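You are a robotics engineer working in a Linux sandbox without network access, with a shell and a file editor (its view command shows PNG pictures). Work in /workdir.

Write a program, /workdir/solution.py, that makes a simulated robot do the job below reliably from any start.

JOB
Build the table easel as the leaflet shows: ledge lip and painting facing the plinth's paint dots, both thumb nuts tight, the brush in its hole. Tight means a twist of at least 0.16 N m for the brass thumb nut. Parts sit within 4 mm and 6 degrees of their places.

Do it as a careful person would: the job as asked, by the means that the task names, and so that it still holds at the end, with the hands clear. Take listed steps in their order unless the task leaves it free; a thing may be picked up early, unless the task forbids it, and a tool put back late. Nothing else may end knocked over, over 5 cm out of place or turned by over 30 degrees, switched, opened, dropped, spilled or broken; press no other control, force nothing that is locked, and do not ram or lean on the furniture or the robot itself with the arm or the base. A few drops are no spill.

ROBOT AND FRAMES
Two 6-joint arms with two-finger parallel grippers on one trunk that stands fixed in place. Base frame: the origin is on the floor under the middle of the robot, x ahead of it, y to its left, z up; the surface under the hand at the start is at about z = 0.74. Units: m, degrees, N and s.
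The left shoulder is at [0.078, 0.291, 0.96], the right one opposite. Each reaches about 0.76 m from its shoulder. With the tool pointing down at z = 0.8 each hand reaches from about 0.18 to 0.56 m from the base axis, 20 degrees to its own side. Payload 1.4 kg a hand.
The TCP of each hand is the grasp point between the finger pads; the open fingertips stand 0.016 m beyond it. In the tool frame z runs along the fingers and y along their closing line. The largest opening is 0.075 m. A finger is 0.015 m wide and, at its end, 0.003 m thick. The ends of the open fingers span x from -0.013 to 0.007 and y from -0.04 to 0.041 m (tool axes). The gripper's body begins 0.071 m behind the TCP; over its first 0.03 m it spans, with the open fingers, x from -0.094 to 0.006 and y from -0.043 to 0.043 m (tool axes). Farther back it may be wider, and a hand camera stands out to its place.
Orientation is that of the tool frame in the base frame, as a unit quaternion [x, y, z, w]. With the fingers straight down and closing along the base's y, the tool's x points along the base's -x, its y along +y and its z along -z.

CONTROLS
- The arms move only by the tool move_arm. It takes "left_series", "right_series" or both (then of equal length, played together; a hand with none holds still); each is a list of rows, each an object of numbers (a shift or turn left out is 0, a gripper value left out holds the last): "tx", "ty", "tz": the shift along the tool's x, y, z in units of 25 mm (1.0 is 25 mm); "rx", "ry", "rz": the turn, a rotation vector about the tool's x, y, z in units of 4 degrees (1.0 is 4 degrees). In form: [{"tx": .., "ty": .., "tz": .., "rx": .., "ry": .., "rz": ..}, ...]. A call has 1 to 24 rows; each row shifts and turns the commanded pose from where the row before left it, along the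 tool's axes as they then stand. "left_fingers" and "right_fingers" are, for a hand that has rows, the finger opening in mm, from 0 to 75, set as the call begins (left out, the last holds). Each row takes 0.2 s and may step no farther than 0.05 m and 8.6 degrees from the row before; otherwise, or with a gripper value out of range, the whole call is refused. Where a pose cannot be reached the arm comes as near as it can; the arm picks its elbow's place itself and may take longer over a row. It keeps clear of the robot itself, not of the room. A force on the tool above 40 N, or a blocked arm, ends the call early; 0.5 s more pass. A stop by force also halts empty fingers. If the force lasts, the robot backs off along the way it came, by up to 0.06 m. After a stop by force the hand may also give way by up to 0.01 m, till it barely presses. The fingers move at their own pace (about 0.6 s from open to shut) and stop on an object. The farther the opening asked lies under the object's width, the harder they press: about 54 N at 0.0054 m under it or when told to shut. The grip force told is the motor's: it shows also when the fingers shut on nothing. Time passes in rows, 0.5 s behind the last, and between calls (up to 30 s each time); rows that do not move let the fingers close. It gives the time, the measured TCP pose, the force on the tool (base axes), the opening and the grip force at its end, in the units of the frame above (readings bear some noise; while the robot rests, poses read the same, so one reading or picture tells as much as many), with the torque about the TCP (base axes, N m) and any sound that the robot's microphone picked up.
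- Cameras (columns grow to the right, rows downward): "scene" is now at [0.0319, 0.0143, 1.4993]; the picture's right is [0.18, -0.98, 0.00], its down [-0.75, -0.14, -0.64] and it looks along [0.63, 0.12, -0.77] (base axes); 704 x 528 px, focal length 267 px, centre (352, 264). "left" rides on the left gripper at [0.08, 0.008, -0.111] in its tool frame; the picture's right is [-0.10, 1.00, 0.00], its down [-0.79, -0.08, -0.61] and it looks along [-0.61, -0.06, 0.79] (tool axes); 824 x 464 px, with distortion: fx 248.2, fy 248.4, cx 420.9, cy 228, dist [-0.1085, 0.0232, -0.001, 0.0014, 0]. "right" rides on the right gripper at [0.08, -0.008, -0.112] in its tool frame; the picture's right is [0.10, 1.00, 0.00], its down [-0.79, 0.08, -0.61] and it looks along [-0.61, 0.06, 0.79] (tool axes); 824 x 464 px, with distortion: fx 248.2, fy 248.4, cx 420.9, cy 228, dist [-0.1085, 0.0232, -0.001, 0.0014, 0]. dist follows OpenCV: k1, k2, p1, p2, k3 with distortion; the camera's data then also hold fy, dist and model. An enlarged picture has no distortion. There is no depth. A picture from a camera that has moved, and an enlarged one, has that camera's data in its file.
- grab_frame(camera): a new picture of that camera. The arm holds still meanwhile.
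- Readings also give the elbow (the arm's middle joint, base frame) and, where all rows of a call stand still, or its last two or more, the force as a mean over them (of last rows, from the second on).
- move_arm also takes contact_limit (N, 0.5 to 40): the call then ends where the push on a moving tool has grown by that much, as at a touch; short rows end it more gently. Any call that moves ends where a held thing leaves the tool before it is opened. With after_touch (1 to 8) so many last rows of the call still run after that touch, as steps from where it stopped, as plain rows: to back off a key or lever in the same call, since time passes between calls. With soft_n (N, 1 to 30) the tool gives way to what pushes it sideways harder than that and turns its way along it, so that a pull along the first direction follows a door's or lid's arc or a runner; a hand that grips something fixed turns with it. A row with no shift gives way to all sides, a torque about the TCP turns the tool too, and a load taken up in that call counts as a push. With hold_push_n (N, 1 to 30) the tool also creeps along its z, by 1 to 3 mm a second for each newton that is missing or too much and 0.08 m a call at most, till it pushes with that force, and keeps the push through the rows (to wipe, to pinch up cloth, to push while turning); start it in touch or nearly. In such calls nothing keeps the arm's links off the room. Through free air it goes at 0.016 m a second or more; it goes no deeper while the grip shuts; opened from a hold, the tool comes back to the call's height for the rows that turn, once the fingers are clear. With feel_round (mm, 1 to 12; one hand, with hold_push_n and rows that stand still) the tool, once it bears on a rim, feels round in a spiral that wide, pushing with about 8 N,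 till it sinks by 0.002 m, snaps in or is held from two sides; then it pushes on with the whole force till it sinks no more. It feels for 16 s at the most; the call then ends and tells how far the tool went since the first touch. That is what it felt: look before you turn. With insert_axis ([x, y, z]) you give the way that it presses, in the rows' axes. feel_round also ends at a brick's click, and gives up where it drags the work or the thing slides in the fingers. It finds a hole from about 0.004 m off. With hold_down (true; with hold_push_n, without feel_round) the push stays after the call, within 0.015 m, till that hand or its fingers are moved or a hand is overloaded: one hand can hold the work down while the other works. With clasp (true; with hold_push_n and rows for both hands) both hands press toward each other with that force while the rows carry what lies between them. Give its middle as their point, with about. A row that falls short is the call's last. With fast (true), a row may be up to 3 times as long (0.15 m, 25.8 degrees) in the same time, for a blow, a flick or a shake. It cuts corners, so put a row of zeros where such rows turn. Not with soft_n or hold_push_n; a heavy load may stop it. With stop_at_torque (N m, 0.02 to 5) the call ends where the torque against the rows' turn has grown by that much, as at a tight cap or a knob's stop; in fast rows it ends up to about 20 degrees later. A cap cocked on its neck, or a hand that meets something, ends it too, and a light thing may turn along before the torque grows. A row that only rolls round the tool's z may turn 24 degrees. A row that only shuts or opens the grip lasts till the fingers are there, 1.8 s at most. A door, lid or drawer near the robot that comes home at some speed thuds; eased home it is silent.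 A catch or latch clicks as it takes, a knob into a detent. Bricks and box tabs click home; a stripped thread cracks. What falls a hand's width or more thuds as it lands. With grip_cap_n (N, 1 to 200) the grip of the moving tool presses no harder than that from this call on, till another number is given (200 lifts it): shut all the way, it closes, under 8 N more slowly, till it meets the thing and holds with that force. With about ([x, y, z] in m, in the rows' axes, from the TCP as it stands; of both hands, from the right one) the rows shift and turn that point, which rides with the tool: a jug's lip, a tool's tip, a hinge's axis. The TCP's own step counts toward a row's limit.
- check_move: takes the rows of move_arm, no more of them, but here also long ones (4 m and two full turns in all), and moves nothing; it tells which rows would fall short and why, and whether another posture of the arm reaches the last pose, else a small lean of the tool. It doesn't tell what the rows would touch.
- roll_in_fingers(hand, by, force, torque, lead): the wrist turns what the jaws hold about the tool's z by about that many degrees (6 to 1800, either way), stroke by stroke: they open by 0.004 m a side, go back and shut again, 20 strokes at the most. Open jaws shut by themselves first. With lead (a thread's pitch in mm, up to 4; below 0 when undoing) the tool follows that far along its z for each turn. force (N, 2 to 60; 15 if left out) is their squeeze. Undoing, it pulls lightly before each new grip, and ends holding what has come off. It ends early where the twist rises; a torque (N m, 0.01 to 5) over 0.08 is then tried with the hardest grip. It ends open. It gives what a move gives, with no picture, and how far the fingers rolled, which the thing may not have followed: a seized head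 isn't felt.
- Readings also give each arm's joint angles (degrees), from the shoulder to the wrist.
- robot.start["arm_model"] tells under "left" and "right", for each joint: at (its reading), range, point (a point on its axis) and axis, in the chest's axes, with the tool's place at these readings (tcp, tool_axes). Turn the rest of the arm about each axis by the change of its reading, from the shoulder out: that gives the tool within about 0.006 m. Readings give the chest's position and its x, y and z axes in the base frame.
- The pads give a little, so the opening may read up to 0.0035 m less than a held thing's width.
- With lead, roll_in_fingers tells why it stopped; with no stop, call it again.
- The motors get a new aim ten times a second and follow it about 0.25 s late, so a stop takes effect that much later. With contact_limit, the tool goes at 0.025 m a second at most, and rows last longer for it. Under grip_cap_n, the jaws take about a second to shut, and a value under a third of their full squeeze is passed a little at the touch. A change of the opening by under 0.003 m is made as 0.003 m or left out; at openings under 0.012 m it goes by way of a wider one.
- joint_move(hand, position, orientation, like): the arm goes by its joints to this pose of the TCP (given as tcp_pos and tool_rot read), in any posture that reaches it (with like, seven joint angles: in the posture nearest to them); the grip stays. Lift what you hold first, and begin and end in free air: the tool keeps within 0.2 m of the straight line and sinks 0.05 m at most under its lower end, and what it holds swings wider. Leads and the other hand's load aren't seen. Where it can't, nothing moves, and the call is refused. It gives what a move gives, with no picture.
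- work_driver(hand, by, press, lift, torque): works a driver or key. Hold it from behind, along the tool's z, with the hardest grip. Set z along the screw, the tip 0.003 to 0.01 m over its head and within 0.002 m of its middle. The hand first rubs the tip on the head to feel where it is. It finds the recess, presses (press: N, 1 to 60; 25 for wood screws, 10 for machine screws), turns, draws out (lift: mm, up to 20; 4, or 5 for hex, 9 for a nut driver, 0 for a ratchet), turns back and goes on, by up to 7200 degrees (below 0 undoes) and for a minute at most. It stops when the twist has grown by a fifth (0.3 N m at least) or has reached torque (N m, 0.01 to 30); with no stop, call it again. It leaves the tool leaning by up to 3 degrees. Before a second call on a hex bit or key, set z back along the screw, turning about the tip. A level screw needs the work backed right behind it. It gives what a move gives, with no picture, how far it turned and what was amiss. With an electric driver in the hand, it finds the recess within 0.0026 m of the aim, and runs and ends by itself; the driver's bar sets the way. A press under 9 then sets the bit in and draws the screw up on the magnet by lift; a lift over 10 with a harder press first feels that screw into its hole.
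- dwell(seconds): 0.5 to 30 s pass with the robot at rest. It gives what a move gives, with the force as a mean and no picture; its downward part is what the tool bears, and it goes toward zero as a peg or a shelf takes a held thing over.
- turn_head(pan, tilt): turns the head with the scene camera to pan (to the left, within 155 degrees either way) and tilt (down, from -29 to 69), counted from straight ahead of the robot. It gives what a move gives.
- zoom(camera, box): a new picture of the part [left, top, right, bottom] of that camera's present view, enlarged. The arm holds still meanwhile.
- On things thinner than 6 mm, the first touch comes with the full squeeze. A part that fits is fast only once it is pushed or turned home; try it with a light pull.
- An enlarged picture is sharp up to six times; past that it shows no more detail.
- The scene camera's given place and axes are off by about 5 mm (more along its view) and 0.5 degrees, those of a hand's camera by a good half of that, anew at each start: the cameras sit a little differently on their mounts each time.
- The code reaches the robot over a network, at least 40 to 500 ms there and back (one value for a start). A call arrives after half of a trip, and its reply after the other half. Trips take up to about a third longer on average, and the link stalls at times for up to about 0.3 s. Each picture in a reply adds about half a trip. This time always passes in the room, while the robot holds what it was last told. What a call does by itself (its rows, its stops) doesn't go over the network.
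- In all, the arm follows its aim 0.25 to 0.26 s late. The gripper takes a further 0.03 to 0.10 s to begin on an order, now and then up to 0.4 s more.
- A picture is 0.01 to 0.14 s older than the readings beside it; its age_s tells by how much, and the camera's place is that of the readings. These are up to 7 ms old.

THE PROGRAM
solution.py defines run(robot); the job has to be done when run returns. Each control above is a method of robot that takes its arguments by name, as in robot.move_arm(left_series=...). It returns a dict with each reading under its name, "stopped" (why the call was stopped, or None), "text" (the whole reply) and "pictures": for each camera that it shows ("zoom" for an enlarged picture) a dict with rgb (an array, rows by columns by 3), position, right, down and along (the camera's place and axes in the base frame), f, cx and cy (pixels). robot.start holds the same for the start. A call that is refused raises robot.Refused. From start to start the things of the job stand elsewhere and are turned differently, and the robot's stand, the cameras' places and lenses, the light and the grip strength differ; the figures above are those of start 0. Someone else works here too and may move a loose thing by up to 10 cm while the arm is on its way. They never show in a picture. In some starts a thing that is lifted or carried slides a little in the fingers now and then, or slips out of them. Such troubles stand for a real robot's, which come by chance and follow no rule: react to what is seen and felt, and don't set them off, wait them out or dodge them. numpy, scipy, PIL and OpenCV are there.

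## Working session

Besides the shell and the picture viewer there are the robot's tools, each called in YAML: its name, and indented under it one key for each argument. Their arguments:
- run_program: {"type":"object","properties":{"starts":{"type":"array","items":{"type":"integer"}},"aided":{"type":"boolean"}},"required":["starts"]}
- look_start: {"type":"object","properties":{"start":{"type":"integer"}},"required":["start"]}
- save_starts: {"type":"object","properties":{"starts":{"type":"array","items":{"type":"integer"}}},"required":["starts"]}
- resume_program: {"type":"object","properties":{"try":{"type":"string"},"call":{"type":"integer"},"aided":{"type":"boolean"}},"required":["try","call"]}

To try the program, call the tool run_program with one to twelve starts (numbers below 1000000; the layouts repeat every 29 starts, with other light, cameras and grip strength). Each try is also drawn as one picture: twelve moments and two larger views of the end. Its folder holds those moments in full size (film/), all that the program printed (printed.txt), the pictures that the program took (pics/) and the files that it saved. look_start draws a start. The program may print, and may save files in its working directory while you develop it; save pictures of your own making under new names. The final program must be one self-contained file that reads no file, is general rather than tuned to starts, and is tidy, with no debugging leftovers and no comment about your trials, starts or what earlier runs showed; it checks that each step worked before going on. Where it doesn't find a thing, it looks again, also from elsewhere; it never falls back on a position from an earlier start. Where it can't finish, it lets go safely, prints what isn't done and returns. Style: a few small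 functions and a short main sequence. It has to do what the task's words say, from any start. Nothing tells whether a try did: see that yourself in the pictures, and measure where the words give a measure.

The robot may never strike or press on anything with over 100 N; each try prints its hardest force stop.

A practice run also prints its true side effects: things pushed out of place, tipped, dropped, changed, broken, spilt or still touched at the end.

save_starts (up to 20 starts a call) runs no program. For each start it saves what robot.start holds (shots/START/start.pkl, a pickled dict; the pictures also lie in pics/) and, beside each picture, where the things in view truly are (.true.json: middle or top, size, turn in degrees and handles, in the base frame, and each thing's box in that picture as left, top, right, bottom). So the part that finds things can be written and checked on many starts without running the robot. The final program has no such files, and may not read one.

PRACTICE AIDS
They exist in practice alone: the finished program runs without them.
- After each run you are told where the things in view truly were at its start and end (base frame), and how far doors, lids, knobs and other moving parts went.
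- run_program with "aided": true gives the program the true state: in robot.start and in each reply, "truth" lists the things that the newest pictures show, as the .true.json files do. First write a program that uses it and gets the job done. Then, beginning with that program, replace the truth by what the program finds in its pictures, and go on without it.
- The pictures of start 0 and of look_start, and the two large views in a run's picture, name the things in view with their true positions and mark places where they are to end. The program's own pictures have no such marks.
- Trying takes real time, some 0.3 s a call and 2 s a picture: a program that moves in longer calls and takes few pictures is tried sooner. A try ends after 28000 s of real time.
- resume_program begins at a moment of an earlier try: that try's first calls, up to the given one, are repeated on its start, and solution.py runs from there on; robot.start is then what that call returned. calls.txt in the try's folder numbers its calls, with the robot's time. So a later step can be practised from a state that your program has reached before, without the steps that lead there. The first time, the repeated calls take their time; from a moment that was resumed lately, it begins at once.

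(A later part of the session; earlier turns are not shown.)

```bash
cd /workdir && cat dev/m.py; head -110 runs/033_start18/log.txt | cut -c1-190
```

```text
# usage: m.py run cols scale items...   item: N (overlay), fN (film frame), pNAME
from util import *
run=glob.glob('/workdir/runs/'+sys.argv[1]+'*')[0] if '_' not in sys.argv[1] else '/workdir/runs/'+sys.argv[1];ims=[]
for a in sys.argv[4:]:
    f=sorted(glob.glob(run+'/film/*'))[int(a[1:])] if a[0]=='f' else glob.glob(run+'/pics/'+a[1:]+'*.png')[0] if a[0]=='p' else run+'/v%03d.jpg'%int(a) if a.isdigit() else run+'/'+a
    ims.append(Image.open(f).convert('RGB'))
mont(ims,int(sys.argv[2]),scale=float(sys.argv[3]))
[0 0s] STEP 0 survey [] cpu 1
[6 7s]   search plinth scene v1 0.99 [371.4 108.7 766.0 -0.0 -0.0 0.6]
[7 7s]   obs plinth scene v5 OK 0.91 [-0.0 -0.4 -2.4 0.3 0.4 0.1] -> [375.6 105.6 766.0]
[7 7s]   search canvas scene v1 0.85 [482.9 407.1 798.0 -0.2 0.3 0.4]
[7 7s]   search brush scene v1 0.71 [476.0 -273.1 815.3 -0.4 -0.7 32.2]
[8 7s]   obs bar board scene v6 OK 0.71 [1.8 2.3 -1.2 -0.1 0.1 0.4] -> [483.4 407.7 740.0]
[8 7s]   obs upright board scene v6 OK 0.81 [-0.7 3.5 0.8 -0.2 0.2 -5.4] -> [475.0 -273.2 740.0]
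[8 7s]   obs leaflet scene v6 OK 0.85 [38.2 8.1 3.1 0.0 0.4 -4.4] -> [709.4 116.1 740.0]
[8 7s]   search clamp bar scene v1 0.96 [337.5 406.1 763.7 -0.6 0.2 -179.3]
[8 7s]   search ledge scene v1 0.88 [245.1 392.2 762.1 4.3 0.5 -170.8]
[8 7s]   search rail scene v1 0.97 [407.7 406.9 760.9 0.2 -0.4 0.8]
[8 7s]   search upright scene v1 0.76 [280.9 -199.5 762.6 90.6 -3.5 -3.4]
[8 7s]   search upright scene v1 0.70 [342.1 -182.3 763.3 4.9 124.6 125.2]
[8 7s]   search spacer scene v1 0.99 [392.1 -201.8 759.5 -0.1 0.1 -170.5]
[8 7s]   search spacer scene v1 0.92 [352.3 -52.1 751.5 -15.7 -10.9 -109.6]
[8 7s]   search nut scene v1 0.87 [577.5 -200.0 747.6 10.7 -2.1 -178.2]
[8 7s]   search nut scene v1 0.88 [222.0 -13.2 747.6 0.2 -15.6 -13.4]
[8 7s] STEP 1 g [] cpu 17
[9 7s]   obs plinth scene v7 OK 0.93 [0.8 1.5 -0.1 0.0 0.1 -0.0] -> [375.1 104.4 766.0]
[14 39s]   obs plinth left v8 OK 0.85 [-5.8 -12.4 1.8 -1.5 2.1 -6.8] -> [376.0 102.0 766.0]
[17 47s]   obs plinth left v9 OK 0.81 [1.9 0.1 -1.3 0.2 -0.0 0.3] -> [376.0 101.7 766.0]
[20 54s]   obs plinth left v10 OK 0.89 [1.1 1.0 0.6 0.1 0.2 0.3] -> [376.2 102.1 766.0]
[23 60s]   obs plinth left v11 OK 0.98 [-3.0 0.3 -3.1 -0.2 0.9 0.3] -> [376.0 101.7 766.0]
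[26 67s]   obs plinth left v12 OK 0.97 [-1.4 1.0 -0.8 0.0 0.2 0.0] -> [375.8 101.9 766.0]
[29 72s]   obs plinth left v13 OK 0.97 [0.2 -2.5 0.9 -0.1 -0.3 -0.2] -> [375.8 101.9 766.0]
[32 78s]   obs plinth left v14 OK 0.92 [-2.2 2.0 -2.7 0.4 0.3 0.3] -> [375.4 102.3 766.0]
[35 84s]   obs plinth left v15 OK 0.84 [0.4 -0.8 0.9 0.0 0.1 -0.2] -> [375.5 102.2 766.0]
[37 90s]   obs plinth scene v16 OK 0.92 [0.0 0.0 -0.1 0.0 0.0 0.0] -> [375.5 102.2 766.0]
[37 90s] CAL left [-0.2 0.9 -1.1 0.3 -0.8 0.6 -0.2 0.1 0.2 -4.9 1.1 6.6 0.3 0.6 0.3 -0.2 1.2 -0.8] [375.5 102.2 766.0]
[37 90s] STEP 2 g [] cpu 20
[38 90s]   obs plinth scene v17 OK 0.91 [0.0 0.0 -0.1 0.0 0.0 0.0] -> [375.5 102.2 766.0]
[42 101s]   obs plinth right v18 OK 0.74 [-10.5 0.1 -8.4 -0.1 2.5 -0.2] -> [375.2 102.2 766.0]
[45 109s]   obs plinth right v19 OK 0.85 [6.1 -6.1 -8.0 -1.4 -0.0 0.1] -> [374.9 102.2 766.0]
[48 116s]   obs plinth right v20 OK 0.89 [0.4 0.6 0.1 0.2 0.3 -0.2] -> [374.9 102.5 766.0]
[51 122s]   obs plinth right v21 OK 0.83 [2.6 -0.6 2.1 -0.1 -0.4 0.0] -> [374.7 102.2 766.0]
[54 128s]   obs plinth right v22 OK 0.93 [3.8 -0.7 -0.7 -0.3 0.1 -0.0] -> [374.6 101.5 766.0]
[57 134s]   obs plinth right v23 OK 0.89 [-0.8 -4.3 -0.6 -0.4 0.2 0.2] -> [374.1 100.8 766.0]
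[60 140s]   obs plinth right v24 OK 0.85 [0.7 -0.8 -0.6 0.1 -0.1 0.3] -> [374.2 100.7 766.0]
[63 146s]   obs plinth right v25 OK 0.84 [-1.3 1.2 0.7 0.3 -0.0 0.2] -> [374.2 100.7 766.0]
[65 153s]   obs plinth scene v26 OK 0.92 [0.0 0.0 -0.0 0.0 0.0 0.0] -> [374.2 100.7 766.0]
[65 153s] CAL right [0.9 0.7 0.1 -0.3 -0.3 0.2 0.1 0.1 -0.0 -3.4 0.1 0.6 -0.1 0.2 0.4 1.1 0.6 0.2] [374.2 100.7 766.0]
[65 153s] STEP 3 g [] cpu 23
[66 153s]   obs plinth scene v27 OK 0.91 [0.0 0.0 -0.0 0.0 0.0 0.0] -> [374.2 100.7 766.0]
[66 153s] PLINTH [374.2 100.7 766.0 0.0 0.0 0.4]
[66 153s] STEP 4 fit ['upright'] cpu 24
[66 153s]   choose upright [278.4 -203.5 762.8] 85.0 5.1 right tilt 45 skew 0
[66 153s]   choose upright [278.4 -203.5 762.8] -85.0 5.1 right tilt 45 skew 0
[66 153s]   choose upright [339.5 -186.0 763.3] 85.0 1.0 right tilt 70 skew 0
[66 153s]   choose upright [339.5 -186.0 763.3] -85.0 1.0 right tilt 70 skew 0
[66 153s]   choose upright [339.5 -186.0 763.3] 85.0 1.0 right tilt 70 skew 0
[69 162s]   obs upright right v28 OK 0.61 [-2.9 -4.5 2.7 -0.3 0.6 -0.1] -> [337.4 -188.5 763.5]
[71 165s]   obs upright right v29 OK 0.98 [0.3 -0.8 2.7 -0.5 0.1 -0.3] -> [337.4 -188.6 763.8]
[75 174s]   settle 3 [-0.8 -0.8 1.4] [-0.2 0.5 -0.3] droop [-1.1 -0.7 -4.0 -0.0 0.2 -0.0]
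[78 178s]   obs upright right v30 OK 0.97 [-0.3 0.2 2.0 0.2 -0.1 0.4] -> [340.2 -188.9 794.1]
[78 178s] PICKED upright right w 15.1 [-0.2 4.5 20.5]
[79 178s]   obs plinth scene v31 OK 0.92 [-0.0 -0.2 -0.0 0.0 0.0 -0.0] -> [374.2 100.7 766.0]
[81 186s]   obs upright right v32 OK 0.92 [2.4 0.4 -0.1 0.0 1.2 -0.1] -> [398.4 185.5 880.7]
[82 191s]   watch left True [263.4 529.3 944.9]
[84 191s]   obs plinth right v33 FAIL 0.00 [0.0 0.0 0.0 -0.0 0.0 0.0] -> [374.2 100.7 766.0]
[84 191s]   obs plinth left v34 OK 0.74 [-1.8 -0.9 -1.0 0.3 0.1 -0.0] -> [374.3 100.3 766.0]
[84 191s]   obs upright right v33 OK 0.91 [2.2 0.4 -0.1 0.1 0.8 -0.1] -> [398.6 185.6 880.4]
[84 191s]   obs upright left v34 OK 0.95 [0.1 0.1 0.4 -0.0 -0.1 0.4] -> [398.8 185.6 880.8]
[84 191s]   inspect upright 2 [-1.6 0.4 31.8] [0.9 -0.2 -0.0]
[90 206s]   settle 5 [-0.0 -2.2 0.4] [0.1 0.2 -0.4] droop [-2.4 0.8 -6.7 -0.2 0.8 0.3]
[92 206s]   obs plinth right v35 OK 1.00 [0.8 0.2 1.4 0.3 -0.1 -0.2] -> [374.3 100.2 766.0]
[92 206s]   obs plinth left v36 OK 0.75 [0.0 -0.3 0.1 0.1 -0.0 0.1] -> [374.3 100.0 766.0]
[92 206s]   obs upright right v35 OK 0.94 [0.8 0.6 -0.0 0.2 0.4 -0.1] -> [397.2 183.8 873.7]
[92 206s]   obs upright left v36 OK 0.92 [-1.4 -0.2 0.6 -0.0 -0.2 0.3] -> [396.4 183.8 873.5]
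[92 206s]   inspect upright 2 [-2.5 -2.6 24.5] [0.1 0.7 0.3]
[94 212s]   settle 2 [0.3 0.3 0.1] [-0.1 0.1 0.0] droop [-1.3 1.0 -6.5 -0.0 0.6 0.2]
[96 212s]   obs plinth right v37 OK 1.00 [-0.0 -0.3 -0.2 -0.1 0.1 -0.1] -> [374.3 99.9 766.0]
[96 212s]   obs plinth left v38 OK 0.74 [0.1 -0.1 0.0 0.0 0.0 0.1] -> [374.4 99.9 766.0]
[96 212s]   obs upright right v37 OK 0.92 [0.8 0.6 -0.1 0.1 0.3 -0.1] -> [397.8 186.0 873.7]
[96 212s]   obs upright left v38 OK 0.95 [-0.9 -0.1 0.4 -0.0 -0.2 0.2] -> [397.3 186.1 873.7]
[96 212s]   inspect upright 2 [-1.7 1.1 24.7] [0.1 -0.1 0.3]
[100 223s]   settle 4 [0.5 -0.3 0.0] [0.1 0.1 0.1] droop [-1.6 -0.5 -7.0 -0.5 0.7 0.1]
[102 223s]   obs plinth right v39 OK 1.00 [-0.1 0.0 0.1 -0.1 0.0 -0.1] -> [374.5 99.9 766.0]
[102 223s]   obs plinth left v40 OK 0.77 [0.0 -0.1 -0.1 0.0 0.0 0.0] -> [374.5 99.9 766.0]
[102 223s]   obs upright right v39 OK 0.93 [0.8 0.6 -0.1 0.1 0.4 -0.1] -> [398.6 185.0 874.0]
[102 223s]   obs upright left v40 OK 0.97 [-0.6 -0.0 0.1 -0.0 -0.2 0.2] -> [398.2 185.0 874.0]
[102 223s]   inspect upright 2 [-0.8 0.0 25.0] [0.1 -0.1 -0.0]
[103 227s]   press [12] {} -> [3.3 2.6 24.9] [-0.9 -0.7 -0.4] [-0.7, -0.7, 5.7]
[104 230s]   press [12.0 1.0 3.0] {} -> [3.2 2.7 24.3] [-1.3 -0.9 -0.2] [-1.0, -2.2, 6.3]
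[106 230s]   obs plinth right v41 OK 1.00 [-0.5 0.3 -0.5 -0.1 0.2 0.2] -> [374.4 100.0 766.0]
[106 230s]   obs plinth left v42 OK 0.75 [0.2 -0.2 -0.1 0.0 -0.0 -0.0] -> [374.5 100.0 766.0]
[106 230s]   obs upright right v41 OK 0.89 [0.8 0.5 -0.1 0.1 0.3 -0.1] -> [399.5 185.7 874.2]
[106 230s]   obs upright left v42 OK 0.96 [0.4 0.1 0.1 -0.0 -0.0 -0.1] -> [399.8 185.6 874.2]
[106 230s]   inspect upright 2 [3.1 2.3 25.3] [-1.2 -1.0 -0.4]
[111 243s]   settle 5 [0.2 -0.4 0.2] [0.1 0.2 -0.0] droop [-3.5 1.9 -9.8 -0.4 1.0 0.7]
[113 243s]   obs plinth right v43 OK 1.00 [0.2 0.2 0.5 0.0 -0.1 -0.0] -> [374.6 100.0 766.0]
[113 243s]   obs plinth left v44 OK 0.76 [0.1 -0.2 -0.1 0.0 0.0 -0.0] -> [374.6 100.0 766.0]
[113 243s]   obs upright right v43 OK 0.89 [0.8 0.5 -0.1 0.1 0.3 -0.1] -> [398.5 184.8 874.3]
[113 243s]   obs upright left v44 OK 0.96 [-0.3 0.1 -0.0 0.0 -0.0 0.1] -> [398.2 184.8 874.2]
[113 243s]   inspect upright 2 [-1.2 -0.5 25.2] [0.3 0.1 -0.0]
[118 256s]   settle 5 [-0.9 -2.4 0.6] [0.3 0.5 -0.6] droop [-4.0 3.5 -11.5 -0.4 1.2 0.7]
[120 256s]   obs plinth right v45 OK 1.00 [-0.1 0.1 -0.1 0.0 0.1 -0.1] -> [374.6 100.0 766.0]
[120 256s]   obs plinth left v46 OK 0.75 [0.3 0.2 -0.1 0.0 -0.0 0.1] -> [374.8 100.1 766.0]
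[120 256s]   obs upright right v45 OK 0.89 [0.7 0.5 -0.1 0.1 0.3 -0.1] -> [396.4 182.9 874.3]
[120 256s]   obs upright left v46 OK 0.97 [-0.0 0.1 -0.1 0.0 0.0 0.1] -> [396.3 182.9 874.2]
[120 256s]   inspect upright 2 [-4.0 -3.7 25.2] [0.6 0.7 0.1]
[124 267s]   settle 4 [-0.4 -0.1 0.0] [0.1 0.1 -0.1] droop [-2.4 3.2 -12.0 -0.5 1.2 0.6]
[126 267s]   obs plinth right v47 OK 1.00 [-0.1 0.1 -0.0 -0.0 0.1 -0.1] -> [374.8 100.1 766.0]
[126 267s]   obs plinth left v48 OK 0.73 [0.2 0.0 -0.1 0.0 -0.0 0.0] -> [375.0 100.2 766.0]
[126 267s]   obs upright right v47 OK 0.89 [0.8 0.5 -0.1 0.1 0.4 -0.1] -> [398.1 185.2 874.3]
[126 267s]   obs upright left v48 OK 0.94 [-0.0 0.1 -0.0 -0.0 -0.0 0.1] -> [398.1 185.2 874.2]
[126 267s]   inspect upright 2 [-1.4 -0.3 25.2] [0.1 0.1 -0.1]
[127 271s]   press [12] {} -> [6.0 4.2 24.8] [-1.5 -0.9 -0.5] [-0.8, 0.4, 5.4]
[128 274s]   press [12.0 1.0 3.0] {} -> [3.7 5.2 24.6] [-1.2 -0.8 -0.2] [-2.1, -5.2, 5.1]
[130 274s]   obs plinth right v49 OK 1.00 [-0.6 0.7 -0.4 -0.0 0.2 0.2] -> [374.9 100.3 766.0]
[130 274s]   obs plinth left v50 OK 0.75 [0.0 -0.1 -0.1 0.0 0.0 -0.0] -> [374.9 100.4 766.0]
```

```bash
cd /workdir && python3 dev/m.py 033_start18 3 0.62 1 28 29 30 41 42
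```

```text
(no output)
```

View /tmp/m.png

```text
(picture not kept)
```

```bash
cd /workdir && cat src/b_shapes.py src/c_vision.py
```

```text
# ---------------------------------------------------------------- shapes

def some(items, count):
    return items[np.linspace(0, len(items) - 1, min(count, len(items))).astype(int)]


def square(x, y, half_x, half_y=None):
    return np.array([[-1, -1], [1, -1], [1, 1], [-1, 1]]) * [half_x, half_y or half_x] + [x, y]


def circle(x, y, radius, corners=24):
    a = np.arange(corners) * 2 * np.pi / corners
    return np.c_[np.cos(a), np.sin(a)] * radius + [x, y]


def level(outline, *heights):
    return np.vstack([np.c_[outline, np.full(len(outline), z)] for z in heights])


def box(x, y, z):
    return np.array(list(itertools.product(x, y, z)), float)


class Shape:
    """Convex solids with points along their edges, and spots whose colour is known."""

    def __init__(self, spacing=3.0):
        self.spacing, self.solids, self.corners = spacing, [], np.zeros((0, 3))
        self.edges = np.zeros((0, 5, 3))  # point, direction, the normals of both faces, number of the feature
        self.features = 0
        self.spots, self.spot_colours = np.zeros((0, 2, 3)), np.zeros(0, int)  # point and normal

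    def _edge(self, a, b, normals):
        count = max(1, round(norm(b - a) / self.spacing))
        rows = [[a + (b - a) * (i + 0.5) / count, (b - a) / norm(b - a), *normals, [self.features] * 3]
                for i in range(count)]
        self.edges = np.concatenate([self.edges, rows])

    def paint(self, points, normal, colour):
        if colour:
            self.spots = np.concatenate([self.spots, [[p, normal] for p in points]])
            self.spot_colours = np.r_[self.spot_colours, [COLOURS.index(colour)] * len(points)]
        return self

    def solid(self, corners, colour=None):
        hull, self.features = ConvexHull(corners), self.features + 1
        normals = hull.equations[:, :3]
        self.solids.append(np.unique(hull.equations.round(5), axis=0))
        for i, (triangle, neighbours) in enumerate(zip(hull.simplices, hull.neighbors)):
            for k, j in enumerate(neighbours):
                if j > i and normals[i] @ normals[j] < 0.9999:
                    self._edge(*corners[np.delete(triangle, k)], normals[[i, j]])
            a, b, c = corners[triangle]
            count = int(norm(np.cross(b - a, c - a)) / (16 * self.spacing ** 2) + rng.random())
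            if count:
                self.paint(rng.dirichlet([2, 2, 2], count) @ [a, b, c], normals[i], colour)
        self.planes = np.vstack(self.solids)
        self.firsts = np.cumsum([0] + [len(s) for s in self.solids[:-1]])
        thinned = np.unique((self.edges[:, 0] / max(5, self.spacing)).round(), axis=0, return_index=True)[1]
        self.corners = np.vstack([self.corners, corners])
        self.points = np.vstack([some(self.corners, 80), self.edges[thinned, 0]])
        self.low, self.high = self.corners.min(0), self.corners.max(0)
        return self

    def mark(self, outline, z, colour='dark', facing=1):
        """A hole, groove or dot in a level face."""
        ring, normal = level(outline, z), np.array([0, 0, facing])
        self.features += 1
        for a, b in zip(ring, np.roll(ring, -1, 0)):
            self._edge(a, b, [normal, normal])
        keep = ~np.all((self.spots[:, 0] > ring.min(0) - 1) & (self.spots[:, 0] < ring.max(0) + 1), 1)
        self.spots, self.spot_colours = self.spots[keep], self.spot_colours[keep]
        inner = ring[::max(1, len(ring) // 4)]
        self.paint(ring.mean(0) + 0.35 * (inner - ring.mean(0)), normal, colour)
        return self

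    def distance(self, points):
        """About how far points lie outside the shape (below 0: inside)."""
        heights = points @ self.planes[:, :3].T + self.planes[:, 3]
        return np.maximum.reduceat(heights, self.firsts, -1).min(-1)

    def hides(self, eye, points, grow):
        """Whether the shape, grown a little, stands between the eye and each point."""
        here = points @ self.planes[:, :3].T + self.planes[:, 3] - grow
        there = self.planes[:, :3] @ eye + self.planes[:, 3] - grow
        crossing = here / (here - there + 1e-9)
        enters = np.maximum.reduceat(np.where(here > 0, np.where(there > 0, 2, crossing), 0), self.firsts, 1)
        leaves = np.minimum.reduceat(np.where((there > 0) & (here <= 0), crossing, 1), self.firsts, 1)
        return ((enters < leaves) & (leaves < 1)).any(1)


COLOURS = ['dark', 'wood', 'walnut', 'brass', 'green', 'red', 'board']
TABLE = 740.0
POST_X, POST_Y, BRUSH_HOLE = 25.0, 85.0, (-45.0, -85.0)


def plinth_shape():
    shape = Shape(4).solid(box((-70, 70), (-110, 110), (-25.5, 0)), 'wood').mark(circle(*BRUSH_HOLE, 6.65, 16), 0)
    for y in (-POST_Y, POST_Y):
        shape.mark(square(POST_X, y, 8.3), 0)
    for i, colour in enumerate(['red', 'green', None, None, None, None]):
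        shape.mark(circle(-43.5 - 2.3 * (i % 2), 76.7 - 21.7 * i, 7.9, 12), 0, colour)
    return shape


def bar_shape(x, half_height, hole, colour):
    shape = Shape().solid(box(x, (-108, 108), (0.4 - half_height, half_height)), colour)
    for y in (-POST_Y, POST_Y):
        shape.mark(hole + [0, y], half_height).mark(hole + [0, y], -half_height, facing=-1)
    return shape


def board_shape(x, y, *fittings):
    """A board whose middle lies at x, y from the canvas or brush that stands on it."""
    shape = Shape(6).solid(box((x - 160, x + 160), (y - 130, y + 130), (0.5, 8)), 'board')
    for corners in fittings:
        shape.solid(corners + [x, y, 0], 'wood')
    return shape


def lathe(shape, colour, *profile, corners=16):
    """Adds a round solid, given as pairs of height and radius."""
    return shape.solid(np.vstack([level(circle(0, 0, r, corners), z) for z, r in profile]), colour)


@functools.cache
def hand_shape(opening):
    """Fingers, body, motor and camera, in the tool frame."""
    shape = Shape(7)
    for side in (-1, 1):
        sections = [((-2, 6), 3, 16), ((-16, 7), 7, 0), ((-88, 7), 30, -58)]
        rings = [box(x, side * (opening / 2 + np.array([0, thick])), [z]) for x, thick, z in sections]
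        shape.solid(np.vstack(rings[:2])).solid(np.vstack(rings[1:]))
    wide = max(45, opening / 2 + 35)
    shape.solid(box((-94, 7), (-wide, wide), (-101, -58))).solid(level(circle(-44, 0, 35, 8), -200, -101))
    return shape.solid(box((-10, 90), (-14, 14), (-140, -126))).solid(box((79, 105), (-21, 21), (-140, -112)))


LINKS = [Shape(20).solid(box((-42, 42), (-48, 48), (-30, 300))),
         Shape(14).solid(np.vstack([box((-95, 40), (-42, 42), [-30]), box((-95, -25), (-38, 38), [275])])),
         Shape(14).solid(box((-36, 36), (-42, 42), (0, 105)))]
SHAPES = {
    'plinth': plinth_shape(),
    'upright': lathe(Shape().solid(np.vstack([level(square(0, 0, 6), -102.7, 81), level(square(0, 0, 8), -100.3, 78.6)]),
                                   'wood'), None, (81, 3), (102.5, 3), corners=12),
    'spacer': Shape(2).solid(level(square(0, 0, 14.85), -11.5, 12), 'walnut')
    .mark(square(0, 0, 8.6), 12).mark(square(0, 0, 8.6), -12, facing=-1),
    'ledge': bar_shape((-37.2, 16), 8, square(0, 0, 8.6), 'wood').mark(square(0, 0, 6.6, 66), 8, None)
    .solid(box((-37.5, -33.5), (-108, 108), (8, 12))),
    'canvas': Shape().solid(box((-6, 6), (-65, 65), (-50, 50))).paint(box([-6], (-18, 0, 18), (-8, 4)), [-1, 0, 0], 'red'),
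    'clamp bar': bar_shape((-16, 16), 8, square(0, 0, 8.6), 'walnut').mark(square(0, 0, 6.6, 66), -8, None, -1),
    'rail': bar_shape((-12, 12), 5, circle(0, 0, 3.65, 12), 'wood'),
    'nut': lathe(lathe(Shape(2), 'brass', (-2.5, 13.1), (-1.5, 13.65), (6.4, 13.65), (7.5, 13.1), corners=24),
                 'brass', (-7.5, 7.8), (-2.5, 7.8)).mark(circle(0, 0, 3.25, 16), 7.5),
    'brush': lathe(lathe(lathe(Shape(4), 'green', (-67.5, 6), (0, 5.8), (25.5, 5)), None, (25.5, 5), (43, 4.7)),
                   None, (43, 4.7), (52, 5), (67, 2)),
    'bar board': board_shape(-131, 0, box((-130, 87), (-60, -50), (8, 16)), box((-130, 87), (50, 60), (8, 16)),
                             box((116, 145), (-75, 75), (8, 22))),
    'upright board': board_shape(-120, 60, box((-100, 0), (-50, -40), (8, 16)), box((-100, 0), (50, 60), (8, 16)),
                                 box((100, 140), (-80, -40), (8, 30)), box((118, 122), (18, 22), (8, 18)),
                                 box((118, 122), (88, 92), (8, 18))),
    'room': Shape(500).solid(box((-400, 1200), (-1500, 1500), (-200, 0)))
    .solid(box((-900, 1200), (-900, -680), (0, 1000))),
    'deck': Shape(20).solid(box((-100, 157), (-460, 460), (800, 895))).solid(level(circle(65, 300, 70, 8), 895, 1010))
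    .solid(level(circle(65, -300, 70, 8), 895, 1010)),
    'leaflet': Shape(10).solid(np.vstack([box((-96, 96), (-210, 210), [2]), box([36], (-210, 210), [265])])),
}


# ---------------------------------------------------------------- pictures

def ramp(value, low, high):
    return np.clip((value - low) / (high - low), 0, 1)


def colour_maps(rgb):
    """How well each pixel agrees with each of the COLOURS."""
    r, g, b = np.moveaxis(np.log(cv2.GaussianBlur(rgb.astype(np.float32), (0, 0), 0.7) + 6), -1, 0)
    bright = np.exp(np.maximum(r, g))
    warm, yellow = r - g, g - b
    glare = 0.6 * ramp(np.exp(r), 245, 255)
    return [ramp(bright, 105, 55),
            np.maximum(glare, ramp(r - b, 0.02, 0.12) * ramp(warm, -0.08, -0.02) * ramp(warm, 0.4, 0.3)
                       * ramp(yellow, 0.8, 0.55) * ramp(bright, 55, 85)),
            ramp(warm, 0.14, 0.22) * ramp(warm, 0.8, 0.6) * ramp(yellow - warm, 0.15, 0.02) * ramp(bright, 20, 35),
            np.maximum(glare, ramp(yellow, 0.4, 0.7) * ramp(warm, -0.15, -0.05) * ramp(warm, 0.5, 0.38)
                       * ramp(bright, 45, 70)),
            ramp(warm, -0.3, -0.5) * ramp(yellow, 0.2, 0.4),
            ramp(warm, 0.5, 0.8) * ramp(yellow, 0.5, 0.3) * ramp(bright, 45, 70),
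            ramp(yellow, 0.05, -0.02) * ramp(abs(warm), 0.18, 0.1) * ramp(bright, 45, 70) * ramp(bright, 250, 230)]


class Lens:
    """Where points in a camera's frame fall in its picture."""

    def __init__(self, picture):
        self.focal = np.array([picture['f'], picture.get('fy', picture['f'])])
        self.centre, self.size = np.array([picture['cx'], picture['cy']]), np.array(picture['rgb'].shape[1::-1])
        self.distortion = picture.get('dist')

    def pixels(self, points):
        depth = np.maximum(points[..., 2], 1)
        x, y = points[..., 0] / depth, points[..., 1] / depth
        if self.distortion is not None:
            k1, k2, p1, p2 = self.distortion[:4]
            r = x * x + y * y
            gain = 1 + k1 * r + k2 * r * r
            x, y = x * gain + 2 * p1 * x * y + p2 * (r + 2 * x * x), y * gain + p1 * (r + 2 * y * y) + 2 * p2 * x * y
        return np.stack([x, y], -1) * self.focal + self.centre

    def holds(self, pixels, border=3):
        return ((pixels > border) & (pixels < self.size - 1 - border)).all(-1)

    def box(self, points):
        """A part of the picture that holds the points and shows them no finer than the shapes are modelled."""
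        pixels, scale = np.clip(self.pixels(points), 0, self.size), self.focal[0] / np.median(abs(points[:, 2]))
        low, high = pixels.min(0) - 8 - 10 * scale, pixels.max(0) + 8 + 10 * scale
        half = self.size / 2 * np.clip(max(*(high - low) / self.size, scale / 2.4), 1 / 6, 1)
        middle = np.clip((low + high) / 2, half, self.size - half)
        return np.r_[middle - half, middle + half].round().astype(int).tolist()


class View(Lens):
    """A picture, prepared for matching shapes against it. Poses here are in the camera's frame."""

    def __init__(self, picture, camera):
        super().__init__(picture)
        self.camera, rgb = camera, np.ascontiguousarray(picture['rgb'])
        self.lab = cv2.GaussianBlur(cv2.cvtColor(rgb, cv2.COLOR_RGB2LAB).astype(np.float32), (0, 0), 0.7)
        gx, gy = (cv2.Sobel(self.lab, -1, i, 1 - i, scale=1 / 8) for i in (1, 0))
        xx, yy, xy = (np.einsum('ijk,ijk->ij', a, b) for a, b in ((gx, gx), (gy, gy), (gx, gy)))
        strength = xx + yy + 6 ** 2
        self.maps = [np.dstack([(yy - xx) / strength, -2 * xy / strength, *colour_maps(rgb)])]
        for _ in range(5):
            self.maps.append(cv2.pyrDown(self.maps[-1]) * np.float32([1.5] * 2 + [1] * len(COLOURS)))

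    def sample(self, pixels, channel, blur=0):
        maps = self.maps[blur]
        x, y = (np.clip(pixels[..., i] / 2 ** blur + 0.5, 0, maps.shape[1 - i] - 1).astype(int) for i in (0, 1))
        return maps[y, x, channel] * self.holds(pixels, 0)

    def outline(self, edges, T):
        """Where the edge points fall, and which way the edges run there."""
        pixels = self.pixels(apply(T, edges[:, 0]))
        along = self.pixels(apply(T, edges[:, 0] + 0.1 * edges[:, 1])) - pixels
        return pixels, along / (norm(along, axis=-1, keepdims=True) + 1e-9)

    def colour_score(self, spots, colours, T, blur=0):
        seen, score = facing(spots[:, 0], spots[:, 1], T), 0
        found = self.sample(self.pixels(apply(T, spots[:, 0])), colours + 2, blur) * seen
        for colour in set(colours):
            own = colours == colour
            score = score + found[..., own].sum(-1) / (seen[..., own].sum(-1) + 0.1) / len(set(colours))
        return score

    def edge_score(self, edges, T, blur):
        (pixels, along), seen = self.outline(edges, T), showing(edges, T)
        x, y = along[..., 0], along[..., 1]
        agreement = self.sample(pixels, 0, blur) * (x * x - y * y) + self.sample(pixels, 1, blur) * 2 * x * y
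        return (agreement * seen).sum(-1) / (seen.sum(-1) + 1)

    def misses(self, edges, T, window):
        """How far each edge point lies off the nearest edge in the picture; how a twist or a swelling changes that."""
        pixels, along = self.outline(edges, T)
        across, steps = along[:, ::-1] * [1, -1], np.arange(-window - 1, window + 1.1, 0.5)
        swollen = edges[:, 0] + 0.01 * (edges[:, 2] + edges[:, 3]) * ((edges[:, 2] * edges[:, 3]).sum(1) < 0.9999)[:, None]
        nudged = self.pixels(np.vstack([apply(T @ twist(np.eye(6) * 0.01), edges[:, 0]), [apply(T, swollen)]]))
        slopes = ((nudged - pixels) * across).sum(-1).T / 0.01
        profile = 0
        for side in (-1, 0, 1):
            grid = np.float32((pixels + side * along)[:, None] + steps[:, None] * across[:, None])
            profile = profile + cv2.remap(self.lab, grid, None, cv2.INTER_CUBIC, borderMode=cv2.BORDER_REPLICATE) / 3
        contrast = norm(profile[:, 2:] - profile[:, :-2], axis=-1)
        before, here, after, steps = contrast[:, :-2], contrast[:, 1:-1], contrast[:, 2:], steps[2:-2]
        merit = here ** 0.5 * (here >= before) * (here > after) * (here > 2.5) / (1 + (steps / window) ** 2)
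        best = np.arange(len(edges)), merit.argmax(1)
        peak = steps[best[1]] + 0.25 * (before - after)[best] / ((before - 2 * here + after)[best] - 1e-6)
        return np.where(merit[best] > 0, peak, 99), slopes


def facing(points, normals, T):
    eye = inv(T)[..., :3, 3]
    return eye @ normals.T > (points * normals).sum(-1)


def showing(edges, T):
    """Edges that show: creases on a face toward the camera, and the outline of round bodies."""
    one, other = (facing(edges[:, 0], edges[:, i], T) for i in (2, 3))
    bend = (edges[:, 2] * edges[:, 3]).sum(-1)
    return (one ^ other) | one & other & ((bend < 0.8) | (bend > 0.9999))


def fit(view, shape, T, spread, in_sight):
    """Fits the shape near T. Gives its pose, that pose's covariance and a score from 0 to 1."""
    def visible(T):
        edges = shape.edges[showing(shape.edges, T)]
        return some(edges[in_sight(T, edges[:, 0])], 400)

    edges, middle, cloud = visible(T), np.zeros(6), spread
    if len(edges) < 15:
        return T, spread, 0
    slopes = view.misses(edges, T, 1)[1][:, :6]
    spots = some(np.flatnonzero(in_sight(T, shape.spots[:, 0])), 60)
    edges = some(shape.edges[in_sight(T, shape.edges[:, 0], False)], 600)
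    edges = some(edges[showing(edges, T @ twist(rng.multivariate_normal(middle, spread, 8))).any(0)], 130)
    for _ in range(14):
        width = np.sqrt(np.mean((slopes @ cloud * slopes).sum(1)))
        if width < 0.8:
            break
        blur, tries = int(np.clip(np.log2(width) - 0.3, 0, 5)), rng.multivariate_normal(middle, cloud, 200)
        poses = T @ twist(tries)
        scores = view.edge_score(edges, poses, blur) - 0.004 * (tries @ inv(spread) * tries).sum(1)
        scores += 0.5 * view.colour_score(shape.spots[spots], shape.spot_colours[spots], poses, max(blur - 1, 0))
        best = tries[np.argsort(-scores)[:16]]
        middle, cloud = best[:8].mean(0), 0.35 * cloud + 0.65 * np.cov(best.T)
    swelling = np.diag([0] * 6 + [np.hypot(0.1, 0.3 * T[2, 3] / view.focal[0]) ** -2])
    start, T, prior = T, T @ twist(middle), np.pad(inv(spread) / 4, (0, 1)) + swelling
    for window in (4, 3, 2, 1.5):
        edges = visible(T) if window > 2 else edges
        if len(edges) < 15:
            return T, spread, 0
        (misses, slopes), step, back = view.misses(edges, T, window), np.zeros(7), np.r_[untwist(inv(T) @ start), 0]
        for _ in range(4):
            weights = min(2, 100 / len(edges)) / (1 + ((misses - slopes @ step) / (window / 3)) ** 2) ** 2
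            information = slopes.T * weights @ slopes
            step = np.linalg.solve(information + prior, slopes.T @ (weights * misses) + prior @ back)
        T = T @ twist(step[:6])
    hits = abs(misses - slopes @ step) < 0.8
    expected = inv(np.linalg.cholesky(slopes.T @ slopes + 20 * prior))
    weakest = np.linalg.eigvalsh(expected @ (slopes.T * hits @ slopes + 20 * prior) @ expected.T)[0]
    features = edges[:, 4, 0].astype(int)
    share = np.average(hits, weights=np.bincount(features)[features] ** -0.5)
    return T, inv(information + swelling + 1e-5 * np.eye(7))[:6, :6], (2 * share + weakest) / 3
```

```bash
cd /workdir && python3 dev/m.py 033_start29 3 0.62 8 9 10 11 12 13 14 15 21
```

```text
(no output)
```

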